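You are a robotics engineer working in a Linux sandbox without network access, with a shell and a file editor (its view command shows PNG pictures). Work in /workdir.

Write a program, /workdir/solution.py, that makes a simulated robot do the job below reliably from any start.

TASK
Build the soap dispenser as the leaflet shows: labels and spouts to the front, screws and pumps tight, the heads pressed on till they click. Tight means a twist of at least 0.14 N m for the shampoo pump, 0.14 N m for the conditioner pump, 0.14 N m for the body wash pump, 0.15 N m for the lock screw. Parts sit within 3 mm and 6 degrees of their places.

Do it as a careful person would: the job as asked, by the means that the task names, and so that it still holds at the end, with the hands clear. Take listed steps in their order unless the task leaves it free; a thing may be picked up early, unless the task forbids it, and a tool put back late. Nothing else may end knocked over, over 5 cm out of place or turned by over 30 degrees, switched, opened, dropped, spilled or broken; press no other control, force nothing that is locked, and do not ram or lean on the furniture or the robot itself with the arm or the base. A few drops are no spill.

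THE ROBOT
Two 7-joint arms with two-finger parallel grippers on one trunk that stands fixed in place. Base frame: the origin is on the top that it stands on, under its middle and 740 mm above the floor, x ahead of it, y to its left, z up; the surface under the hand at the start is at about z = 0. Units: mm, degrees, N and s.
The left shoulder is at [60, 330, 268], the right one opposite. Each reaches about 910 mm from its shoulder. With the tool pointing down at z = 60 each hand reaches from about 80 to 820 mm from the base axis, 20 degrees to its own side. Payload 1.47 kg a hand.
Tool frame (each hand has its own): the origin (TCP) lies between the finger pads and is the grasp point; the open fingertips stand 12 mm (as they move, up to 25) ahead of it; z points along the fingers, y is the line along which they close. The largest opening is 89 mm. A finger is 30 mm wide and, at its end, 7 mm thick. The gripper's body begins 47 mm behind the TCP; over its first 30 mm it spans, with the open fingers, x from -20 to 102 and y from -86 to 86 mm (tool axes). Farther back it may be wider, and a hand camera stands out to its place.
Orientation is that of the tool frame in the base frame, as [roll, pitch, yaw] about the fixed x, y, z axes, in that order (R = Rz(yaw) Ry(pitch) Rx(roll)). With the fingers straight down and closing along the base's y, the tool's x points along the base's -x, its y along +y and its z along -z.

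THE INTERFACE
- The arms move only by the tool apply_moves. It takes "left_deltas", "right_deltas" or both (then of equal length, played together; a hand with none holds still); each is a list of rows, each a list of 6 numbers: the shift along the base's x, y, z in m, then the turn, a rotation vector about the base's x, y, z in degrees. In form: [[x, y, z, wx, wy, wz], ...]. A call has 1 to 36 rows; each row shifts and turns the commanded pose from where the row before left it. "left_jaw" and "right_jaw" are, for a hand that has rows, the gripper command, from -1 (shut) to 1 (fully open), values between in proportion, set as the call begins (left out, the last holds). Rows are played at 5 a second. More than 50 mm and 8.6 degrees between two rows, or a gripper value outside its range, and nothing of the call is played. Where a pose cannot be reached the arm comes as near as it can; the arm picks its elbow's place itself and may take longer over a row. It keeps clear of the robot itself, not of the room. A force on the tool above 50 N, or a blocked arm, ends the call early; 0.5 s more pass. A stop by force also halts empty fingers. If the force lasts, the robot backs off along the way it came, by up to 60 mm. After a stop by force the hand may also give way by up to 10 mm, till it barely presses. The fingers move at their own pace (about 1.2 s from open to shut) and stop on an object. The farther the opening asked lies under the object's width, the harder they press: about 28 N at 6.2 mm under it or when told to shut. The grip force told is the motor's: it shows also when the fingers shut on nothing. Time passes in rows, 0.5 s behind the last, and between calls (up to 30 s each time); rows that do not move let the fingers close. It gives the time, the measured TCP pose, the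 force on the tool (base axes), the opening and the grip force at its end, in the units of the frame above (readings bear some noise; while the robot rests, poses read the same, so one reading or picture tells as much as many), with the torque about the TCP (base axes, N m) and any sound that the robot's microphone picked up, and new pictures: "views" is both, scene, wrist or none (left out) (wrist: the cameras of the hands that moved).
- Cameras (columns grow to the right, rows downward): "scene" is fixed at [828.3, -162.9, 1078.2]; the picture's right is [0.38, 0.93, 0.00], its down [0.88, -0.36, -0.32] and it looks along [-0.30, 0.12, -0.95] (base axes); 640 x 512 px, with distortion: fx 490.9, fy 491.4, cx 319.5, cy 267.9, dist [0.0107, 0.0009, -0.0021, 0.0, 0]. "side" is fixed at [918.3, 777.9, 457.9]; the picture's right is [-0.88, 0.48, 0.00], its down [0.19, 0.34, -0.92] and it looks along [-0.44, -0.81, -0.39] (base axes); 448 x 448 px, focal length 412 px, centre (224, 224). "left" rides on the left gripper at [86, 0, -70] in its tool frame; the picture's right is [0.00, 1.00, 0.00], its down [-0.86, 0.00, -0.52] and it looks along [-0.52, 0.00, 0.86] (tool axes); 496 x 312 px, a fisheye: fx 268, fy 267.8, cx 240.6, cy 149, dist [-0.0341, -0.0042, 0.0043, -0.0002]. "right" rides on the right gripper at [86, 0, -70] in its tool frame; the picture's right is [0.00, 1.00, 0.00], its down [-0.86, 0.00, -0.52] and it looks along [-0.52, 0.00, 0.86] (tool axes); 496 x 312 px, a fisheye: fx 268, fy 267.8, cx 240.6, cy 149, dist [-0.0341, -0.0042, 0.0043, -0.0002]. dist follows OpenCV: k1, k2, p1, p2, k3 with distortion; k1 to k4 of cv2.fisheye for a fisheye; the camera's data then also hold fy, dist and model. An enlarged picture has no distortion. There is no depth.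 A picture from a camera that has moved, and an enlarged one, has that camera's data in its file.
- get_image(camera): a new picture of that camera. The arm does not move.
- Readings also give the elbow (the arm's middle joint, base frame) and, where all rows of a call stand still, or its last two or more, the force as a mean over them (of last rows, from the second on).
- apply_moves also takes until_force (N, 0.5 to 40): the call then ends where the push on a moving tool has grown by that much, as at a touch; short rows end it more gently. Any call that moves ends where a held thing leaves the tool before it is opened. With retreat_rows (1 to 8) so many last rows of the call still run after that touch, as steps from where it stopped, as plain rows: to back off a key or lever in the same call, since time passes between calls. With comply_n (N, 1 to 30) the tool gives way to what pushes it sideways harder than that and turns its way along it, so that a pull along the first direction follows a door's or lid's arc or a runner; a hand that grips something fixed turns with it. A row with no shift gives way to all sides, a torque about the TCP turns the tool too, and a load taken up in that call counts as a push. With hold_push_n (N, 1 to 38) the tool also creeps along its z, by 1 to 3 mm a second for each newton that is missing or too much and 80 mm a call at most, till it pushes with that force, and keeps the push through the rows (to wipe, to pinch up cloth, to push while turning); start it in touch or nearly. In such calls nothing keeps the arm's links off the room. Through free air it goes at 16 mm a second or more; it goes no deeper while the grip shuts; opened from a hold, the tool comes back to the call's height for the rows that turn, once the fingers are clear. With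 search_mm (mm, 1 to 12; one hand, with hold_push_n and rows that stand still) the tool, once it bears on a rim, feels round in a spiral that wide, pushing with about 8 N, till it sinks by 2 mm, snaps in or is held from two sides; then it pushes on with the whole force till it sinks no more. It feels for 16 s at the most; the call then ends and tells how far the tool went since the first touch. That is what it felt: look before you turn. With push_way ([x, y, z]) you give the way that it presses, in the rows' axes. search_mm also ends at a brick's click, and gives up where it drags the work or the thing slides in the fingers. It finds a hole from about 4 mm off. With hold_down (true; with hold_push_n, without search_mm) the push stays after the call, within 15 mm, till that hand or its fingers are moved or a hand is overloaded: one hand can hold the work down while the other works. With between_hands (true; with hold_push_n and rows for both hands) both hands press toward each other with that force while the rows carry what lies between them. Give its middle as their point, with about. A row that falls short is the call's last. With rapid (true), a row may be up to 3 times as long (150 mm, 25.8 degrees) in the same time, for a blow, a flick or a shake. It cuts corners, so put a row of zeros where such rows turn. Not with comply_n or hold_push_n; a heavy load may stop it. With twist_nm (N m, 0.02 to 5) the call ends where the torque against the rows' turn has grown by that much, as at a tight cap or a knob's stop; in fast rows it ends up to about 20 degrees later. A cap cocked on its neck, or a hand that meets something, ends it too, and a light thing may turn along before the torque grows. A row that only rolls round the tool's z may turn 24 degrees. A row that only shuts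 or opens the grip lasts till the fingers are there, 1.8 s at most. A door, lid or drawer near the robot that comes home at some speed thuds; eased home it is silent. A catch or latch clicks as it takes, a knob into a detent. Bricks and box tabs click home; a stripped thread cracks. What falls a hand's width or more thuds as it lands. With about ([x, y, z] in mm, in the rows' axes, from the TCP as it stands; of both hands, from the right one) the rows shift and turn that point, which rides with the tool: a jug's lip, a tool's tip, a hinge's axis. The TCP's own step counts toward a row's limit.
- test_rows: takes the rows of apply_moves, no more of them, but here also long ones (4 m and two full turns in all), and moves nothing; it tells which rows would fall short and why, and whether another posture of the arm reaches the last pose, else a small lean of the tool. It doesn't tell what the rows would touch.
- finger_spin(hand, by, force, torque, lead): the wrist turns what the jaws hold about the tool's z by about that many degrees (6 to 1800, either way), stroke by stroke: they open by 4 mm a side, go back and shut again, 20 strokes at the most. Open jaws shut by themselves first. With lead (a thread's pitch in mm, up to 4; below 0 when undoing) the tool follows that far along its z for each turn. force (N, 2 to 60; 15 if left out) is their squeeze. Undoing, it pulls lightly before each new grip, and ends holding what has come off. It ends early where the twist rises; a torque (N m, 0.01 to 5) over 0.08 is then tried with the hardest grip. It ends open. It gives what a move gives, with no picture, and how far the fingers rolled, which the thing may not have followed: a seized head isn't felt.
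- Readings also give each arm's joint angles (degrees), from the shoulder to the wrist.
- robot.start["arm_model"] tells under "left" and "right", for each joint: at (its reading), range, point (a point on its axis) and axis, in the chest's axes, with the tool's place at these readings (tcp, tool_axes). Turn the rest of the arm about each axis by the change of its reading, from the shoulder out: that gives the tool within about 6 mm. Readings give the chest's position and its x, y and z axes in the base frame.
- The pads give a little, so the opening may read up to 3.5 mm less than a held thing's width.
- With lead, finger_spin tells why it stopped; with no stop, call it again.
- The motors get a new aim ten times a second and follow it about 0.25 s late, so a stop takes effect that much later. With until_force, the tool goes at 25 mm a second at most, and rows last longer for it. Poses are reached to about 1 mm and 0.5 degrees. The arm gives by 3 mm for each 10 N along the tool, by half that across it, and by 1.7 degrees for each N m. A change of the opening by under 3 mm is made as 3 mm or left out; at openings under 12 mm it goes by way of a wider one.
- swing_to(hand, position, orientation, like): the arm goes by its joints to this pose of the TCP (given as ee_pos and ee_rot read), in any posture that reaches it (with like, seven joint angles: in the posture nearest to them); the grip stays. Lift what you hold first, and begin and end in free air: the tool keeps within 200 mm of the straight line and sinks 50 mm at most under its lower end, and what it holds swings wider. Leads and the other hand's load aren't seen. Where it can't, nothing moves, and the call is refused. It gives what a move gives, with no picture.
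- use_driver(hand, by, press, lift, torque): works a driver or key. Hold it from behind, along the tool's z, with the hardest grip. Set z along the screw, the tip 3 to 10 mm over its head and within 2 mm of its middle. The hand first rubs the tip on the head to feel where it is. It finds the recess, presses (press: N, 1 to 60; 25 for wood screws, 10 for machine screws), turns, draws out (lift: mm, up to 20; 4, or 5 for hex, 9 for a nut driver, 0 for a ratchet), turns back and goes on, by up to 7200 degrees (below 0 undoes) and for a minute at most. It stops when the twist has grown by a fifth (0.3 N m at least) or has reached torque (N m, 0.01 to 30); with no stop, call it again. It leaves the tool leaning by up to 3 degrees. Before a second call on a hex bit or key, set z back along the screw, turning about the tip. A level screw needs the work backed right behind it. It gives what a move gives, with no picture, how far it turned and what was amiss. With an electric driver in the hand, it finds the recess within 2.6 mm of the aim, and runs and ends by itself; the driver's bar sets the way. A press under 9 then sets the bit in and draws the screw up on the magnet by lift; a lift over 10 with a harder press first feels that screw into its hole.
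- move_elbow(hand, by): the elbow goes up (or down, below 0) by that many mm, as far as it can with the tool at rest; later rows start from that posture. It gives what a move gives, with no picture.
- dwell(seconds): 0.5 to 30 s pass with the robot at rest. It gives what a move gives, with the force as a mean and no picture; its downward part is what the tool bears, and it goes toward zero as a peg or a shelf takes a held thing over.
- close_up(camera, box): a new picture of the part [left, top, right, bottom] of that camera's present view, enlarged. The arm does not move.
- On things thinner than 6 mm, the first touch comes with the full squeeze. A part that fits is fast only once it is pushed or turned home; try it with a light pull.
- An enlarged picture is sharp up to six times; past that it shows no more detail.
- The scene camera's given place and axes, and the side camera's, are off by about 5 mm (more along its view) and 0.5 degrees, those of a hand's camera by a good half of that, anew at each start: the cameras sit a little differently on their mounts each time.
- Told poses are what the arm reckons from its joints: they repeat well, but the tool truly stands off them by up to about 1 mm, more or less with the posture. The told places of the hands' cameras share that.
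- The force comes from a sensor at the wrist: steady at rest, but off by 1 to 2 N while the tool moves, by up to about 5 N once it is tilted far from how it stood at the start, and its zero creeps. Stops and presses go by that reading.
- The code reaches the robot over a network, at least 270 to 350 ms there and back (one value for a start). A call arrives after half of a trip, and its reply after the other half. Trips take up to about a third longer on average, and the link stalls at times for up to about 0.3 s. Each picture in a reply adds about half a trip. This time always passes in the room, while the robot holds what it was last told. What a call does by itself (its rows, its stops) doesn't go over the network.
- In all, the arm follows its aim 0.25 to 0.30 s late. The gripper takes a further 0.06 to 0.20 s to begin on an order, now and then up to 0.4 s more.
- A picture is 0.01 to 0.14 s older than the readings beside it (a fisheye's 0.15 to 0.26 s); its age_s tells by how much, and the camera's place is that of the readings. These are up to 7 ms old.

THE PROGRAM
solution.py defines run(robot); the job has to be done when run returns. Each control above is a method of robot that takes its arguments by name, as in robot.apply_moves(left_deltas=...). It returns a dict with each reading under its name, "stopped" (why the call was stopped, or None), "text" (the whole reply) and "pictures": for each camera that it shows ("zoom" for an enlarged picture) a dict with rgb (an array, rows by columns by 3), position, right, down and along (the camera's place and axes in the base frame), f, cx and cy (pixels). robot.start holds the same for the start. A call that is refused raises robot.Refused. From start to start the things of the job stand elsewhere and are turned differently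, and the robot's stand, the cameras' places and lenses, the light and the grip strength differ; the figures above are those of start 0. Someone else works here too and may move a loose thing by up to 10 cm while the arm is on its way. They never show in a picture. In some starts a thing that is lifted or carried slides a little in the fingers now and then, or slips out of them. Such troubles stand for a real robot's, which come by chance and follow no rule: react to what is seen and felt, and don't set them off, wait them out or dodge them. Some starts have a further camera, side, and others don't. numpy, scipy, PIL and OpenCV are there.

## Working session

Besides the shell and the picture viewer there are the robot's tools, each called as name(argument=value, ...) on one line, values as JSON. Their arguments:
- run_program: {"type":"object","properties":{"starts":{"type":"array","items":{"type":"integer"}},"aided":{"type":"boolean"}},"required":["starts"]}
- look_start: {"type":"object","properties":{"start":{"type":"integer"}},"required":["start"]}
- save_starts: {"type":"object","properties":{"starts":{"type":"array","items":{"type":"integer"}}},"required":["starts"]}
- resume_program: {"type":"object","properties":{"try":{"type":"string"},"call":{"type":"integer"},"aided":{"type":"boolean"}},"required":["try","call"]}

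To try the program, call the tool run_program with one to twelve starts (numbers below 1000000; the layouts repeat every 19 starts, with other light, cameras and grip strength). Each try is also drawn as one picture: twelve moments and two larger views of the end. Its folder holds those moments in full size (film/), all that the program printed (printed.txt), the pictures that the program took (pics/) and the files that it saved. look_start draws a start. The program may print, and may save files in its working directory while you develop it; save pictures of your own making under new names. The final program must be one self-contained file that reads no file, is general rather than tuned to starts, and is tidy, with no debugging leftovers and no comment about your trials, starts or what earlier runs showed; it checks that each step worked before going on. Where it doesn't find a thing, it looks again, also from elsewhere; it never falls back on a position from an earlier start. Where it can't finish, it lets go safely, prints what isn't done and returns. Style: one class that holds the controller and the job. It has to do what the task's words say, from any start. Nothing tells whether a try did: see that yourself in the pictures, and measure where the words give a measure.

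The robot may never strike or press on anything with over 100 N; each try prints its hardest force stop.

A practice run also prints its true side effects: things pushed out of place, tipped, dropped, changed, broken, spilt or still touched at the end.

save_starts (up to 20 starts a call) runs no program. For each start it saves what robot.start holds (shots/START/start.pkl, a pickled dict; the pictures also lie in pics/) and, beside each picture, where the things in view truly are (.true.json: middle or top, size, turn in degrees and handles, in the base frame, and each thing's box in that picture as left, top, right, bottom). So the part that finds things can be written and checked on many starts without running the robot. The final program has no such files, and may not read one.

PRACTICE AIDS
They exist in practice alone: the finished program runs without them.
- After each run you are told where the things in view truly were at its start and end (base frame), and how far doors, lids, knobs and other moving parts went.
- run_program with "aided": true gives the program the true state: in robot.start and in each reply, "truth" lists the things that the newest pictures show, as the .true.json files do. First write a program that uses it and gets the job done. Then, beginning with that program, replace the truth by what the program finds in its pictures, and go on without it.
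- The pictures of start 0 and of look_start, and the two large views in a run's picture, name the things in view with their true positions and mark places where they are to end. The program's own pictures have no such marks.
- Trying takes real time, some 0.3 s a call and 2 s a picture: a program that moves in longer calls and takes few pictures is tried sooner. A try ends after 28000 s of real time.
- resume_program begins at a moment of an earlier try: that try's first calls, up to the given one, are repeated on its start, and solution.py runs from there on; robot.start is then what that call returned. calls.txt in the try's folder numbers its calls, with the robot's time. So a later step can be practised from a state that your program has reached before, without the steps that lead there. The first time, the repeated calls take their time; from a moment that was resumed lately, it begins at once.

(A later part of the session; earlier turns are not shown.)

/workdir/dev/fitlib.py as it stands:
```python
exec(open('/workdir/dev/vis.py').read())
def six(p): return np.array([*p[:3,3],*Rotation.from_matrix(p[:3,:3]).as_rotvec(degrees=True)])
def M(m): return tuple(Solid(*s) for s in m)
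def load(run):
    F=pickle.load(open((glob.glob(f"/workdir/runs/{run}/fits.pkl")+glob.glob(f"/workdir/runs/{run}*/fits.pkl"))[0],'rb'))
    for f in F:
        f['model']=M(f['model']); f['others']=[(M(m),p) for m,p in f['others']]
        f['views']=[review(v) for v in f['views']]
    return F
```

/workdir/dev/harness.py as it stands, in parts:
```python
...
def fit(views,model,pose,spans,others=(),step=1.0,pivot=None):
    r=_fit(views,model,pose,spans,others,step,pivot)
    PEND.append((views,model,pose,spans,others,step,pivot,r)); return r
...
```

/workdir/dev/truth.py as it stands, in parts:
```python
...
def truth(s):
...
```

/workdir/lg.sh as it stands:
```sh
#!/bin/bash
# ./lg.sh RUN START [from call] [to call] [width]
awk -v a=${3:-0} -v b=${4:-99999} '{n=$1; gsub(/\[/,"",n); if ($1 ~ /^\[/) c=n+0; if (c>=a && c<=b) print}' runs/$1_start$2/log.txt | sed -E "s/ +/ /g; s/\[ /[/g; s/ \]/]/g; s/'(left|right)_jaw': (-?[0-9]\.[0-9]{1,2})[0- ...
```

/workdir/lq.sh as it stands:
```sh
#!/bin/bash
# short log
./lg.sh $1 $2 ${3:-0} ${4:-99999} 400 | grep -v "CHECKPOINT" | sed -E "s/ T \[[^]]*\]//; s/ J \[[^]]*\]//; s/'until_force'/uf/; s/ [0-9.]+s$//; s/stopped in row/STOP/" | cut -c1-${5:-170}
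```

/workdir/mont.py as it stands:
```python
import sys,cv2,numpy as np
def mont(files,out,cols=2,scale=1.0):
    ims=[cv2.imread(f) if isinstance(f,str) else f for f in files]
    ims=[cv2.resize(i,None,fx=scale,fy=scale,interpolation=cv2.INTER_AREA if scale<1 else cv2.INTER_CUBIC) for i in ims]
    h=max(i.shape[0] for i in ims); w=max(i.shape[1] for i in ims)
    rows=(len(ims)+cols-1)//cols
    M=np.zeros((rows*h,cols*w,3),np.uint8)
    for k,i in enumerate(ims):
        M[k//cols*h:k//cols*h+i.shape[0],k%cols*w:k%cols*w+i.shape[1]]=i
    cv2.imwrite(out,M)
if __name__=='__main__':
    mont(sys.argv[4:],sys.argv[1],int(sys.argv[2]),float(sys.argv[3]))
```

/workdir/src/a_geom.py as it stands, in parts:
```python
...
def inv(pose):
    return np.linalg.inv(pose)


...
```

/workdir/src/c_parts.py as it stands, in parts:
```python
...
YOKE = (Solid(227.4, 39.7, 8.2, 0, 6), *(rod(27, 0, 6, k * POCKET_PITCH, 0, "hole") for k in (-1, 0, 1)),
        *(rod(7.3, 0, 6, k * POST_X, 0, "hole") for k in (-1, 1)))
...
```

```bash
cd /workdir && sed -n 72,80p runs/013_start43/log.txt | cut -c1-330; echo; sed -n 740,751p runs/014_start59/log.txt | cut -c1-330; echo; sed -n 996,1008p runs/014_start72/log.txt | cut -c1-330; ls runs/015_start93 | head -80
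```

```text
[45 570]     l 22 {'left_jaw': -0.5955056179775281} t172 [541.6 253.1  77.3] y266 l0.1 F [-0.2 -0.1  0. ] T [ 0.01 -0.04  0.01] gap 18.1 0.2 J [32, 17, -24, 124, 11, 41, -93]  
[46 573]   fit6 grid [541.23 254.09   4.   -94.79   0.  ] d [-1.77 -0.75  0.    0.    0.   -0.33] score 0.90
[47 577]     l 3  t174 [541.2 253.9  59.6] y265 l0.4 F [0.  0.  0.2] T [0.   0.   0.01] gap 18.1 0.0 J [32, 20, -23, 124, 12, 38, -94]  
[48 581]     l 5 {'until_force': 6} t176 [541.1 253.7  44. ] y265 l0.4 F [0.  0.  0.1] T [-0.01  0.    0.01] gap 18.1 0.0 J [31, 22, -22, 124, 13, 36, -95]  
[49 584]     l 5 {'until_force': 3} t178 [541.  253.7  40.8] y265 l0.3 F [-0.2  0.1  0. ] T [-0.01 -0.03  0.01] gap 18.1 0.0 J [31, 22, -22, 124, 13, 36, -95]  
[50 598]     l 3 {'left_jaw': -1.0} t180 [541.1 253.7  40.9] y265 l0.3 F [-0.1  0.   0.2] T [ 0.01 -0.04  0.02] gap 8.1 27.6 J [31, 22, -22, 124, 13, 36, -95]  
[51 607]     l 4  t182 [541.9 253.8  61.7] y265 l0.4 F [-0.1  0.  -0.1] T [-0.01 -0.02  0.  ] gap 1.5 1.3 J [31, 19, -22, 124, 11, 38, -94]  
[51 607] FAILED the drip grid the grid slipped out of the fingers
[53 616]     l 5  t183 [541.7 253.8  61.2] y265 l0.4 F [-0.2  0.1 -0.1] T [-0.02 -0.02  0.  ] gap 0.0 21.1 J [31, 19, -22, 124, 11, 38, -94] stopped in row 1 ( 

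[393 4544]       TRUE body wash pump [383.0, 277.0, 81.0] 75.0 tilt 0
[393 4544]       TRUE conditioner pump [391.0, 389.0, 81.0] 94.0 tilt 0
[393 4544]       TRUE shampoo pump head [442.0, 359.0, 11.0] 78.0 tilt 17
[393 4544]       TRUE conditioner pump head [428.0, 240.0, 13.0] 83.0 tilt 0
[393 4544]       TRUE body wash pump head [437.0, 301.0, 13.0] 84.0 tilt 0
[393 4544]       TRUE hex key [603.0, 403.0, 60.0] 84.0 tilt 3
[393 4544]       TRUE screw [([459.0, 352.0, 23.0], 94)]
[393 4544]     l 23  t1191 [577.8 259.2 167.7] y263 l12.3 F [-0.4 -0.2  0.2] T [ 0.04 -0.07  0.01] gap 0.0 21.0 J [-9, 14, 13, 110, 11, 57, -99] stopped in row 5 ( {'heard': 'thud', 'hardest press of base, trunk or arm so far': '56 N', 'stops so far': 1}
[393 4544]       TEXT heard: thud / hardest press of base, trunk or arm so far: 56 N / stops so far: 1 / stopped in row 5 (left hand): the held thing left the tool; the commanded pose is now the measured one
[393 4544] FAILED the second screw the second screw slipped out of the fingers
[394 4547]       TRUE screw [([457.0, 354.0, 19.0], 99)]
[395 4555]     l 3 {'left_jaw': -0.6853932584269663} t1194 [577.8 259.3 167.6] y263 l12.3 F [-0.4  0.   0. ] T [ 0.02 -0.07  0.01] gap 14.1 0.1 J [-9, 14, 13, 110, 11, 57, -99]  {'hardest press of base, trunk or arm so far': '56 N', 'stops so far': 1}

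[438 4588]     r 4  t1033 [ 513.5 -119.1  163.6] y-35 l0.3 F [ 0.   0.8 -0.8] T [-0.12 -0.04  0.02] gap 40.0 28.3 J [12, 10, 14, 116, -3, 54, 62]  
[439 4597]       TRUE bottle yoke [514.0, -120.0, 139.0] 145.0 tilt 0
[439 4597]     r 27 {'until_force': 3} t1035 [ 513.3 -119.6  162.2] y-35 l0.3 F [-0.3  0.6  1.1] T [-0.12 -0.03  0.  ] gap 40.0 27.2 J [12, 10, 14, 116, -3, 54, 62] stopped in row 5 ( 
[439 4597] short yoke [3.   1.04] 21.7
[439 4597] FAILED the yoke the yoke does not go into its place
[441 4613]       TRUE bottle yoke [514.0, -120.0, 164.0] 145.0 tilt 0
[441 4613]     r 5  t1037 [ 512.6 -119.6  187.3] y-35 l0.3 F [ 0.4  0.7 -0.6] T [-0.13  0.03  0.  ] gap 40.0 27.5 J [12, 8, 14, 115, -2, 57, 62]  
[442 4627]       TRUE bottle yoke [430.0, -417.0, 14.0] 125.0 tilt 1
[442 4627]     r 15  t1040 [ 397.7 -381.9  276.4] y-37 l0.3 F [0.  1.  0.4] T [-0.16 -0.03  0.01] gap 22.9 1.3 J [-3, -27, -5, 134, -2, 72, 30] stopped in row 9 ( 
[442 4627]       TEXT stopped in row 9 (right hand): the held thing left the tool; the commanded pose is now the measured one
[442 4627] FAILED the yoke the yoke slipped out of the fingers
[443 4629]       TRUE bottle yoke [430.0, -417.0, 13.0] 125.0 tilt 4
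[444 4638]     r 8  t1043 [ 329.3 -540.1  330. ] y-38 l0.1 F [0.6 0.5 0.5] T [-0.07  0.06  0.01] gap 0.0 23.0 J [-11, -29, -20, 125, -10, 82, 10]  
calls.txt
film
film.png
fit000.jpg
fit001.jpg
fit002.jpg
fit003.jpg
fit004.jpg
fit005.jpg
fit006.jpg
fit007.jpg
fit008.jpg
fit009.jpg
fit010.jpg
fit011.jpg
fit012.jpg
fit013.jpg
fits.pkl
log.txt
pics
printed.txt
snap_112_failed.jpg
snap_114_end.jpg
snap_78_failed.jpg
snap_95_failed.jpg
solution.py
```

```bash
cd /workdir && cat dev/moved.py; for r in 013 014 015; do python3 dev/moved.py $r; done 2>&1 | cut -c1-200 | head -40; grep -n "no way" runs/01[345]*/log.txt | cut -c1-140 | head; grep -n -B6 "blue pump is not where" runs/015_start88/log.txt | cut -c1-200 | head -12
```

```text
import re,sys,glob,json,numpy as np
NAME={'drip pan':'pan','drip grid':'grid','bottle yoke':'yoke','hex key':'key'}
for a,b in(('shampoo','orange'),('conditioner','green'),('body wash','blue')):
    NAME[a+' flask']=b+' flask'; NAME[a+' pump']=b+' pump'; NAME[a+' pump head']=b+' head'
for d in sorted(sum([glob.glob(f'runs/{r}_start*') for r in sys.argv[1:]],[])):
    cur=None; last={}; out=[]
    for l in open(d+'/log.txt'):
        m=re.search(r'PLAN (.*) (left|right) w',l)
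        if m: cur=m[1]
        m=re.match(r'\[(\d+) \d+\] +TRUE (.*?) (\[.*\]) (\S+) tilt (\d+)',l)
        if m:
            n=NAME.get(m[2],m[2]); c=np.array(json.loads(m[3]))
            if n!=cur and (n not in last or np.linalg.norm(c-last[n])>4): out.append(f'{m[1]}:{n}{c.astype(int).tolist()}y{m[4][:-2]}t{m[5]}(cur {cur})')
            last[n]=c
    print(d[5:],' '.join(out)[:700])
013_start38 
013_start39 
013_start40 
013_start41 
013_start42 
013_start43 151:orange flask[405, -234, 67]y83t0(cur blue head)
013_start46 
013_start47 
013_start48 
013_start52 
013_start53 
013_start56 
014_start59 319:key[589, 400, 60]y91t0(cur first screw) 391:orange pump[377, 306, 81]y91t0(cur second screw) 391:blue head[470, 283, 13]y91t0(cur second screw) 392:orange pump[373, 319, 83]y88t4(cur s
014_start60 
014_start63 
014_start65 276:orange pump[382, 354, 80]y90t0(cur second screw) 276:blue pump[382, 298, 80]y90t0(cur second screw) 276:green pump[382, 410, 80]y90t0(cur second screw) 297:blue head[475, 328, 13]y90t0
014_start66 
014_start67 256:dispenser stand[557, -81, 58]y-82t0(cur second screw)
014_start68 
014_start71 16:orange flask[354, -273, 67]y87t0(cur None) 55:green head[412, 180, 13]y90t0(cur grid) 55:blue head[412, 240, 13]y90t0(cur grid) 169:dispenser stand[424, -34, 58]y29t0(cur blue flask)
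014_start72 
014_start73 50:orange head[512, 400, 13]y90t0(cur grid) 50:green head[512, 280, 13]y90t0(cur grid) 614:blue head[437, 366, 13]y-164t0(cur orange head)
014_start74 
014_start75 397:orange pump[426, 202, 81]y93t0(cur first screw) 397:blue pump[429, 147, 81]y93t0(cur first screw) 397:green pump[424, 258, 81]y93t0(cur first screw) 397:orange head[517, 242, 13]y93t0(
015_start78 75:pan[500, -34, 21]y-158t12(cur grid)
015_start79 61:pan[454, 38, 21]y9t12(cur grid)
015_start82 
015_start84 73:pan[502, 80, 24]y-36t21(cur grid) 74:pan[503, 81, 20]y-35t10(cur grid)
015_start85 
015_start86 
015_start88 61:pan[510, -20, 21]y146t12(cur grid)
015_start90 49:orange head[412, 300, 13]y90t0(cur grid) 49:green head[412, 180, 13]y90t0(cur grid) 49:blue head[412, 240, 13]y90t0(cur grid) 58:pan[439, -62, 21]y-151t11(cur grid) 60:pan[439, -64, 17]
015_start91 82:pan[546, -74, 23]y145t18(cur grid) 84:pan[545, -76, 17]y145t0(cur grid)
015_start92 51:orange head[512, 400, 13]y90t0(cur grid) 51:green head[512, 280, 13]y90t0(cur grid) 295:orange head[554, 109, 156]y-106t4(cur green head)
015_start93 60:pan[504, 90, 21]y69t12(cur grid)
015_start94 64:pan[576, -150, 22]y-148t15(cur grid) 66:pan[576, -152, 17]y-148t0(cur grid)
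runs/013_start38/log.txt:41:[27 382] FAILED the yoke there is no way to grip the yoke
runs/013_start38/log.txt:61:[33 543] FAILED the yoke there is no way to grip the yoke
runs/013_start40/log.txt:36:[22 387] FAILED the yoke there is no way to grip the yoke
runs/013_start40/log.txt:57:[29 553] FAILED the yoke there is no way to grip the yoke
runs/013_start41/log.txt:62:[53 646] FAILED the yoke there is no way to grip the yoke
runs/013_start41/log.txt:82:[59 757] FAILED the yoke there is no way to grip the yoke
runs/013_start43/log.txt:289:[159 2329] FAILED the blue head there is no way to grip the blue head
runs/013_start46/log.txt:102:[60 806] FAILED the yoke there is no way to grip the yoke
runs/013_start46/log.txt:120:[66 871] FAILED the yoke there is no way to grip the yoke
runs/013_start48/log.txt:39:[25 378] FAILED the yoke there is no way to grip the yoke
430-[241 3092]       TEXT fingers rolled: 1070.0 / strokes: 7
431-[242 3097]     r 3 {'right_jaw': -0.0337078651685393} t835 [589.4 -10.9 153.7] y220 l0.7 F [-0.2  0.4  0.7] T [-0.07  0.    0.02] gap 42.9 0.0 J [45, 33, -18, 85, 11, 63, 164]  
432-[243 3101]     r 4  t837 [589.5 -12.2 198.5] y220 l0.7 F [-0.1  0.4 -0.2] T [-0.07  0.    0.02] gap 42.9 0.1 J [45, 31, -19, 81, 10, 69, 165]  
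433-[244 3113]     r 25 {'right_jaw': -0.0337078651685393} t843 [589.5 -11.7 198.7] y31 l0.1 F [-0.1  0.9  0.4] T [-0.15  0.01  0.03] gap 42.9 0.1 J [24, 31, 10, 80, -5, 69, 3]  
434-[245 3116]   fit69 stand [522.5    7.61   0.   -34.2    0.  ] d [-4.61 -2.03  0.    0.    0.   -0.64] score 0.53
435-[246 3120]   fit70 blue pump [585.01 -11.2   12.1   30.38   0.  ] d [-0.01 -0.27 -6.59  0.    0.   -0.  ] score 0.23
436:[246 3120] FAILED the blue pump the blue pump is not where it should be
```

```bash
cd /workdir && cat dev/s3.py dev/truth.py dev/scenes.py | cut -c1-260; python3 - <<'E'
exec(open('/workdir/dev/truth.py').read())
import collections
names=collections.Counter()
for s in range(19):
    T=truth(s)
    for k,v in T.items():
        if not any(w in k for w in('flask','pump','screw','drip','yoke','key','stand','tray')): print(s,k,[ (x['centre'],x['size']) for x in v],end='; ')
    print()
E
```

```text
exec(open('/workdir/dev/scenes.py').read()); exec(open('/workdir/src/e_robot.py').read())
NM={'stand':'dispenser stand','yoke':'bottle yoke','grid':'drip grid','pan':'drip pan'}
for c,n in zip(COLOURS,('shampoo','conditioner','body wash')): NM.update({c+' flask':n+' flask',c+' pump':n+' pump',c+' head':n+' pump head'})
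def true_places(s):
    T=truth(s); A,B=tray_truth(s); P={'pump tray':A,'flask tray':B@shift(0,15),'key':A@shift(90,-108,4)}
    for k,n in NM.items():
        t=T[n]; p=flat(*t['centre'][:2],t['foot_top_z'][0],t['yaw'])
        if 'head' in k: p=p@turn(z=-90)@shift(-17.5)
        P[k]=p
    return P
if __name__=='__main__':
  D=scene_sets(sys.argv[1] if len(sys.argv)>1 else '01[12]_*')
  for k,(s,P) in list(D.items())[int(sys.argv[2])::int(sys.argv[3])]:
    b=Builder.__new__(Builder); b.places={}; b.mounted={}; b.load=None; b.tint=None; TP=true_places(s); t=time.time()
    last={}
    def note(w,name,*f): last[name]=f[0]
    b.note=note
    V=[make_view(p,np.eye(4)) for p in P]; b.mounts={}; [b.locate(V,n) for n in FIXTURES]; b.calibrate('scene',FIXTURES,[V],9); R=b.places['stand']; b.tint=table_tint(V,R)
    y=heading(TP['pump tray'][:2,3]-TP['flask tray'][:2,3])-heading(b.places['pump tray'][:2,3]-b.places['flask tray'][:2,3])
    C=shift(*TP['stand'][:3,3])@turn(z=y)@shift(*-R[:3,3]); out=[f"yaw{wrap(yaw_of(C@R)-yaw_of(TP['stand'])):.1f}"]
    for v in V: v['pose']=C@v['pose']
    for n in FIXTURES: b.places[n]=C@b.places[n]; last[n]=[(C@p,x) for p,x in last[n]]
    for n in PARTS:
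        ok=n in FIXTURES or b.locate(V,n); ref=TP[n]
        f=last[n]; best=best_of(f); e=apart(best[0],ref); wrong=max([x[1] for x in f if apart(x[0],ref)>12 or ('pump tray' in n and abs(wrap(yaw_of(x[0])-yaw_of(ref)))>10)]+[0])
        out.append(f"{''.join(w[0] for w in n.split()) if ' ' in n else n[:2]}{best[1]*100:.0f}/{wrong*100:.0f}"+(f'!{e:.0f}' if e>(9 if n in FIXTURES else 3.5) or not ok else '')+(f'Y' if n!='stand' and PARTS[n].period and abs(wrap(yaw_of(best[0])-yaw_of(ref)
    sp=dark_spots(V,b.area('pump tray',margin=60),b.world(),b.tint); S=np.array([x['centre'][:2] for x in truth(s)['lock screw']])
    print(k,' '.join(out),'spots',[int(np.linalg.norm(S-p[:2],axis=1).min()) for p in sp[:6]],f'{time.time()-t:.0f}s',flush=True)
import json,glob,numpy as np
def truth(s):
    T={}
    for f in sorted(glob.glob(f'/workdir/shots/{s}/pics/*.true.json')):
        for t in json.load(open(f))['things']:
            n=t['name']
            if n=='lock screw':
                if t['centre'] not in [x['centre'] for x in T.setdefault(n,[])]: T[n].append(t)
            else: T[n]=t
    return T
exec(open('/workdir/dev/fitlib.py').read()); exec(open('/workdir/dev/truth.py').read())
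import os
def pic(f):
    d=json.load(open(f)); d['rgb']=cv2.imread(f[:-5]+'.png')[...,::-1].copy(); return d
def scene_sets(pat='01[1-9]_*'):
    out={}
    for s in (2,3,6,10,11,14,15,17):
        out[f'005_{s}']=(s,pickle.load(open(f'/workdir/runs/005_start{s}/pics.pkl','rb'))[0][1:4])
    for d in sorted(glob.glob('/workdir/runs/'+pat)):
        P=[pic(f) for f in sorted(glob.glob(d+'/pics/*zoom.json'))[:3]]
        if len(P)==3 and P[2]['rgb'].shape[1]==640: s=int(d.split('start')[1]); out[os.path.basename(d).replace('start','')]=(s%19,P)
    return out
def tray_truth(s):
    T=truth(s); r=[]
    for k,off in(('pump',105),('flask',95)):
        P=np.array([T[c+' '+k]['centre'][:2] for c in('shampoo','conditioner','body wash')]); o=P.mean(0)
        d=P[P[:,1].argmax()]-P[P[:,1].argmin()]; r.append(flat(*o,0,heading(d))@shift(0,-off))
    return r
def trued(s,P):
    """views with the scene camera corrected on the true stand"""
    V=[make_view(p,np.eye(4)) for p in P]; t=truth(s)['dispenser stand']; S=flat(*t['centre'][:2],0,t['yaw'])
    R,sc=fit(V,STAND,S,(22,22,0,0,0,3),step=2.5); R=refine(V,STAND,R,R,(2,2,5,0,0,1))
    for v in V: v['pose']=S@inv(R)@v['told']
    return V

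Traceback (most recent call last):
  File "<stdin>", line 7, in <module>
TypeError: string indices must be integers, not 'str'
```

```bash
cd /workdir && ./lq.sh 015 78 62 84 150 | grep -v "fit\|moved" | head -36; echo; for s in 78 79 82 84 85 86 88 90 91 92 93 94; do echo -n "$s: "; grep -E "dipped grid|short grid" runs/015_start$s/log.txt | sed -E 's/^\[[0-9 ]+\] //; s/dipped grid//; s/short grid/S/' | tr '\n' '|'; echo; done
```

```text
62 l 4 {uf: 3} t237 [537.2 270.6 40.9] y-89 l0.1 F [0.4 -0.1 0.] gap 17.9 0.1 
63 l 3 {jaw -1.0} t240 [537.2 270.6 41.] y-89 l0.1 F [-0.1 0. 0.2] gap 8.1 27.4 
64 TRUE drip grid [537.0, 270.0, 36.0] 91.0 tilt 0
64 l 4 {uf: 7} t241 [537. 270.8 61.4] y-89 l0.1 F [0.2 0.2 -1.2] gap 8.1 28.0 
65 TRUE drip grid [501.0, -35.0, 71.0] -158.0 tilt 0
65 l 21 t246 [500.6 -35.5 96.4] y22 l0.1 F [0.1 0.3 -1.] gap 8.1 27.7 
67 TRUE drip grid [501.0, -34.0, 49.0] -158.0 tilt 0
67 l 3 t250 [501.2 -34.6 74.8] y22 l0.1 F [0.4 0.2 -1.1] gap 8.1 28.2 
68 TRUE drip grid [501.0, -34.0, 39.0] -158.0 tilt 0
68 l 3 {uf: 4.0} t252 [501.3 -34.3 64.8] y22 l0.1 F [0.1 0.1 -1.2] gap 8.1 27.8 
70 TRUE drip grid [502.0, -36.0, 43.0] -158.0 tilt 12
70 l 4 t255 [499.9 -31.4 68.] y22 l12.0 F [0. 0.1 -1.2] gap 8.1 27.5 
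71 TRUE drip grid [502.0, -36.0, 38.0] -158.0 tilt 12
71 l 10 {uf: 3} t257 [499.8 -31.5 62.8] y21 l12.0 F [0.1 -0.1 -0.6] gap 8.1 28.0 STOP 9 ( 
71 dipped grid 1 0 4.0
72 TRUE drip grid [502.0, -36.0, 42.0] -158.0 tilt 12
72 l 2 t259 [499.5 -31. 67.2] y22 l12.4 F [0.2 0. -1.] gap 8.1 28.5 
73 TRUE drip grid [500.0, -37.0, 43.0] -158.0 tilt 12
73 l 3 t260 [498.1 -31.9 67.3] y22 l12.1 F [0.1 0.2 -1.1] gap 8.1 28.1 
74 TRUE drip grid [500.0, -37.0, 34.0] -158.0 tilt 12
74 l 10 {uf: 3} t263 [498.2 -31.8 59.1] y22 l12.1 F [0.1 0.1 -0.8] gap 8.1 27.8 
74 dipped grid 1 -1.3 0.3
75 TRUE drip grid [498.0, -30.0, 34.0] -158.0 tilt 12
75 TRUE drip pan [500.0, -34.0, 21.0] -158.0 tilt 12
75 l 10 {uf: 8} t266 [495.6 -25.3 59.3] y22 l12.2 F [0.4 -1.5 -0.9] gap 8.1 27.8 
76 TRUE drip grid [499.0, -33.0, 31.0] -158.0 tilt 0
76 TRUE drip pan [500.0, -34.0, 19.0] -158.0 tilt 7
76 l 9 {uf: 4} t269 [498.5 -33.4 56.6] y22 l0.3 F [0.4 -1.1 -0.9] gap 8.1 27.8 
77 TRUE drip grid [500.0, -36.0, 26.0] -158.0 tilt 0
77 TRUE drip pan [500.0, -35.0, 17.0] -158.0 tilt 0
77 l 7 {uf: 5} t271 [500.5 -36.2 51.1] y22 l0.2 F [-0.6 0.5 2.3] gap 8.1 27.9 
77 short grid [-1.3 0.] 0.3
78 TRUE drip pan [500.0, -36.0, 17.0] -158.0 tilt 0
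78 l 3 {jaw -0.59} t273 [499.3 -36.3 49.3] y22 l0.6 F [0.2 0.3 0.] gap 18.4 0.0 
79 l 4 t275 [499.9 -35.6 94.4] y22 l0.6 F [0.2 0.1 -0.2] gap 18.4 0.1 
80 seated grid 0.94 [-0.83 -1.16 0.22 0. 0. 0.11]

78:  1 0 4.0| 1 -1.3 0.3|S [-1.3  0. ] 0.3|
79:  1 0 4.2| 1 -1.3 0.5|S [-1.3  0. ] -0.2|
82:  -1 0 4.5| -1 -1.3 -0.3|S [-1.3  0. ] -0.1|
84:  -1 0 4.1| -1 -1.3 4.2| -1 1.3 3.7| -1 -2.6 4.5| -1 2.6 4.7| -1 0 -0.0|S [0. 0.] 0.4|
85:  -1 0 4.9| -1 -1.3 0.8|S [-1.3  0. ] 0.7|
86:  -1 0 -0.3|S [0. 0.] -0.2|
88:  1 0 -0.3|S [0. 0.] 0.6|
90:  -1 0 0.7|S [0. 0.] -0.4|
91:  1 0 3.8| 1 -1.3 3.5| 1 1.3 3.7| 1 -2.6 3.6| 1 2.6 3.1| 1 0 0.9|S [0. 0.] -0.2|
92:  -1 0 0.3|S [0. 0.] -0.4|
93:  1 0 0.3|S [0. 0.] 0.1|
94:  1 0 4.1| 1 -1.3 5.1| 1 1.3 0.5|S [1.3 0. ] 0.2|
```

```bash
cd /workdir && python3 - <<'E'
exec(open('/workdir/dev/truth.py').read())
for s in (0,3,8,14,18):
    T=truth(s)
    print(s,[ (k,v['centre'],v['size']) for k,v in T.items() if not any(w in k for w in('flask','pump','screw','drip','yoke','key','stand'))])
E
grep -n "TRUE body wash pump head" runs/013_start43/log.txt | cut -c1-120 | head -3; grep -n "find pump tray" runs/013_start43/log.txt | cut -c1-100 | head -2; grep -n "TRUE body wash pump head" runs/014_start73/log.txt | cut -c1-120|tail -3;  grep -n "find pump tray\|no way" runs/014_start73/log.txt | cut -c1-100 | head -3; grep -n "find blue head" runs/013_start43/log.txt | cut -c1-100
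```

```text
0 []
3 []
8 [('soap dispenser leaflet', [210.0, 50.0, 133.0], [420.0, 193.0, 265.0])]
14 [('soap dispenser leaflet', [162.0, -19.0, 133.0], [420.0, 193.0, 265.0])]
18 [('soap dispenser leaflet', [254.0, -171.0, 133.0], [420.0, 193.0, 265.0])]
243:[142 2007]       TRUE body wash pump head [477.0, 274.0, 34.0] 86.0 tilt 0
245:[143 2037]       TRUE body wash pump head [486.0, -77.0, 202.0] -83.0 tilt 0
249:[145 2074]       TRUE body wash pump head [486.0, -77.0, 181.0] -84.0 tilt 1
9:[7 92] find pump tray [482.79 292.88   0.    84.78   0.  ] [0.83 0.81 0.61 0.6 ]
84:[57 652] find pump tray [491.11 296.87   0.    85.46   0.  ] [0.85 0.85 0.85 0.6 ]
1160:[614 12188]       TRUE body wash pump head [437.0, 366.0, 13.0] -164.0 tilt 0
9:[7 128] find pump tray [522.39 355.96   0.    89.99   0.  ] [0.77 0.76 0.55 0.52]
274:[139 1376] find pump tray [524.98 365.69   0.    90.01   0.  ] [0.77 0.77 0.77 0.77]
614:[286 2894] find pump tray [524.89 365.83   0.    90.     0.  ] [0.77 0.77 0.51 0.  ]
36:[25 389] find blue head [459.12 274.19   4.    -5.26   0.  ] [0.78 0.6  0.53 0.48]
96:[57 676] find blue head [459.16 274.17   4.    -5.34   0.  ] [0.79 0.79 0.59 0.51]
287:[159 2325] find blue head [ 410.15 -166.92    0.   -145.35    0.  ] [0.62 0.52 0.51 0.45]
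```

```bash
cd /workdir && export OMP_NUM_THREADS=1 && cat > /tmp/f1.py <<'E'
exec(open('/workdir/dev/fitlib.py').read())
import sys
for run in ('015_start88','015_start78','015_start92'):
  F=load(run)
  rows=[]
  for k,f in enumerate(F):
    if f['tag']=='stand' and f['spans'][5]==3:
        near,fair=fit(f['views'],f['model'],f['start'],np.minimum(f['spans'],1),f['others'])
        d=six(inv(f['start'])@f['pose']); e=six(inv(f['start'])@near)
        rows.append(f"{k}:{f['score']:.2f}({d[0]:.1f},{d[1]:.1f})/{fair:.2f}({e[0]:.1f},{e[1]:.1f})")
  print(run,' '.join(rows))
E
python3 /tmp/f1.py; python3 mont.py /tmp/m.jpg 2 1 runs/015_start88/fit069.jpg runs/015_start88/fit067.jpg
```

```text
015_start88 45:0.70(-0.1,-0.4)/0.70(-0.0,-0.4) 47:0.67(0.0,0.0)/0.67(0.0,0.0) 49:0.70(-0.3,0.1)/0.70(-0.3,0.1) 57:0.65(-0.1,-0.1)/0.65(-0.1,-0.1) 59:0.72(0.3,-0.1)/0.71(0.3,-0.1) 67:0.56(0.4,-0.2)/0.56(0.4,-0.2) 69:0.53(-4.6,-2.0)/0.53(0.1,0.2) 71:0.74(-1.9,-0.7)/0.71(-1.1,-0.7) 73:0.74(0.3,0.0)/0.74(0.3,0.0)
015_start78 
015_start92 45:0.71(0.2,0.2)/0.71(0.2,0.2) 47:0.74(0.3,-0.2)/0.74(0.3,-0.2) 55:0.73(-0.6,0.1)/0.73(-0.6,0.1) 57:0.72(0.2,0.5)/0.72(0.1,0.5) 65:0.67(0.2,0.3)/0.67(0.2,0.3) 67:0.71(0.2,-0.1)/0.71(0.2,-0.1)
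```

View /tmp/m.jpg

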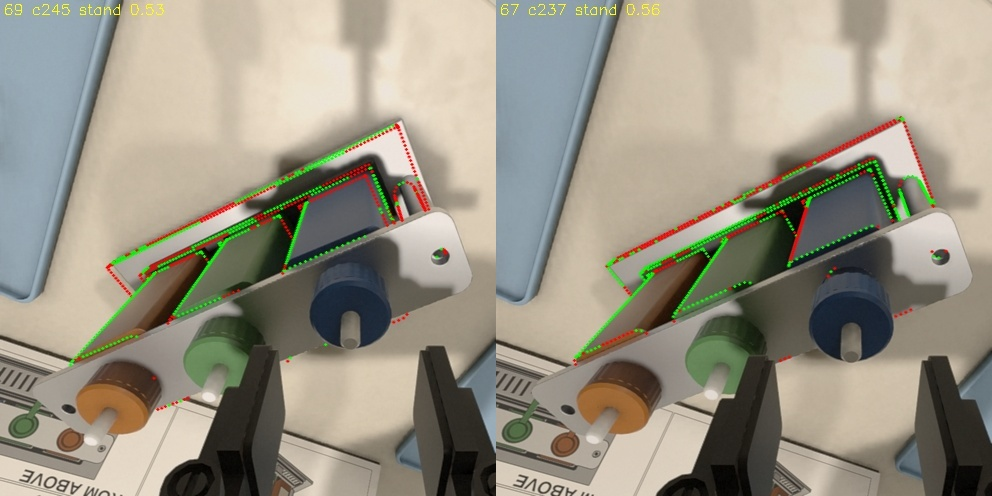

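```bash
cd /workdir && export OMP_NUM_THREADS=1 && cat > /tmp/f1.py <<'E'
exec(open('/workdir/dev/fitlib.py').read())
import sys
for run in ('015_start88','015_start92','015_start90'):
  F=load(run)
  rows=[]
  for k,f in enumerate(F):
    y=[(m,p) for m,p in f['others'] if m==YOKE and p[2,3]>100]
    if f['tag']=='stand' and y:
        m=f['model']+tuple(s._replace(x=s.x,y=s.y+20,low=s.low+115,high=s.high+115) for s in YOKE)
        oth=[(a,p) for a,p in f['others'] if a!=YOKE]
        near,fair=fit(f['views'],m,f['start'],f['spans'],oth)
        d=six(inv(f['start'])@f['pose']); e=six(inv(f['start'])@near)
        rows.append(f"{k}:{f['score']:.2f}({d[0]:.1f},{d[1]:.1f})/{fair:.2f}({e[0]:.1f},{e[1]:.1f})")
  print(run,' '.join(rows))
E
python3 /tmp/f1.py
```

```text
015_start88 35:0.76(0.2,-0.0)/0.28(-3.8,-0.1) 37:0.74(-0.0,-0.0)/0.33(-0.0,-0.1) 41:0.66(0.1,0.1)/0.65(0.2,0.1) 45:0.70(-0.1,-0.4)/0.71(0.1,-0.4) 47:0.67(0.0,0.0)/0.70(0.0,-0.1) 49:0.70(-0.3,0.1)/0.72(-0.2,-0.0) 53:0.64(0.2,0.2)/0.68(0.1,0.1) 57:0.65(-0.1,-0.1)/0.69(-0.1,-0.2) 59:0.72(0.3,-0.1)/0.74(0.2,-0.1) 63:0.65(-1.0,-0.1)/0.65(-0.8,-0.1) 67:0.56(0.4,-0.2)/0.63(0.2,-0.2) 69:0.53(-4.6,-2.0)/0.61(0.0,0.2) 71:0.74(-1.9,-0.7)/0.77(-1.7,-0.7) 73:0.74(0.3,0.0)/0.78(0.2,0.0) 77:0.85(1.2,0.8)/0.83(1.2,0.7) 83:0.81(-0.5,-0.0)/0.79(-0.4,-0.1) 87:0.79(-0.2,-0.3)/0.80(-0.2,-0.2) 94:0.82(0.2,-0.1)/0.81(0.3,-0.1)
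015_start92 35:0.77(0.4,0.1)/0.28(0.5,0.1) 37:0.78(-0.0,-0.2)/0.35(0.0,-0.2) 41:0.73(0.6,-0.2)/0.68(0.5,-0.2) 45:0.71(0.2,0.2)/0.63(-0.1,0.6) 47:0.74(0.3,-0.2)/0.76(0.3,0.0) 51:0.69(0.1,0.0)/0.69(0.1,0.3) 55:0.73(-0.6,0.1)/0.75(-0.5,0.3) 57:0.72(0.2,0.5)/0.74(0.2,0.4) 61:0.65(0.1,-0.8)/0.66(0.2,-0.9) 65:0.67(0.2,0.3)/0.69(0.2,0.2) 67:0.71(0.2,-0.1)/0.69(0.3,-0.1) 73:0.67(-0.1,-0.2)/0.69(0.0,-0.3) 79:0.60(-0.0,0.7)/0.57(0.1,0.4) 86:0.66(0.0,-0.2)/0.60(0.0,-0.3)
015_start90 35:0.77(-0.0,-1.0)/0.28(-1.2,-1.1) 37:0.83(0.4,-0.1)/0.33(0.4,-0.0)
```

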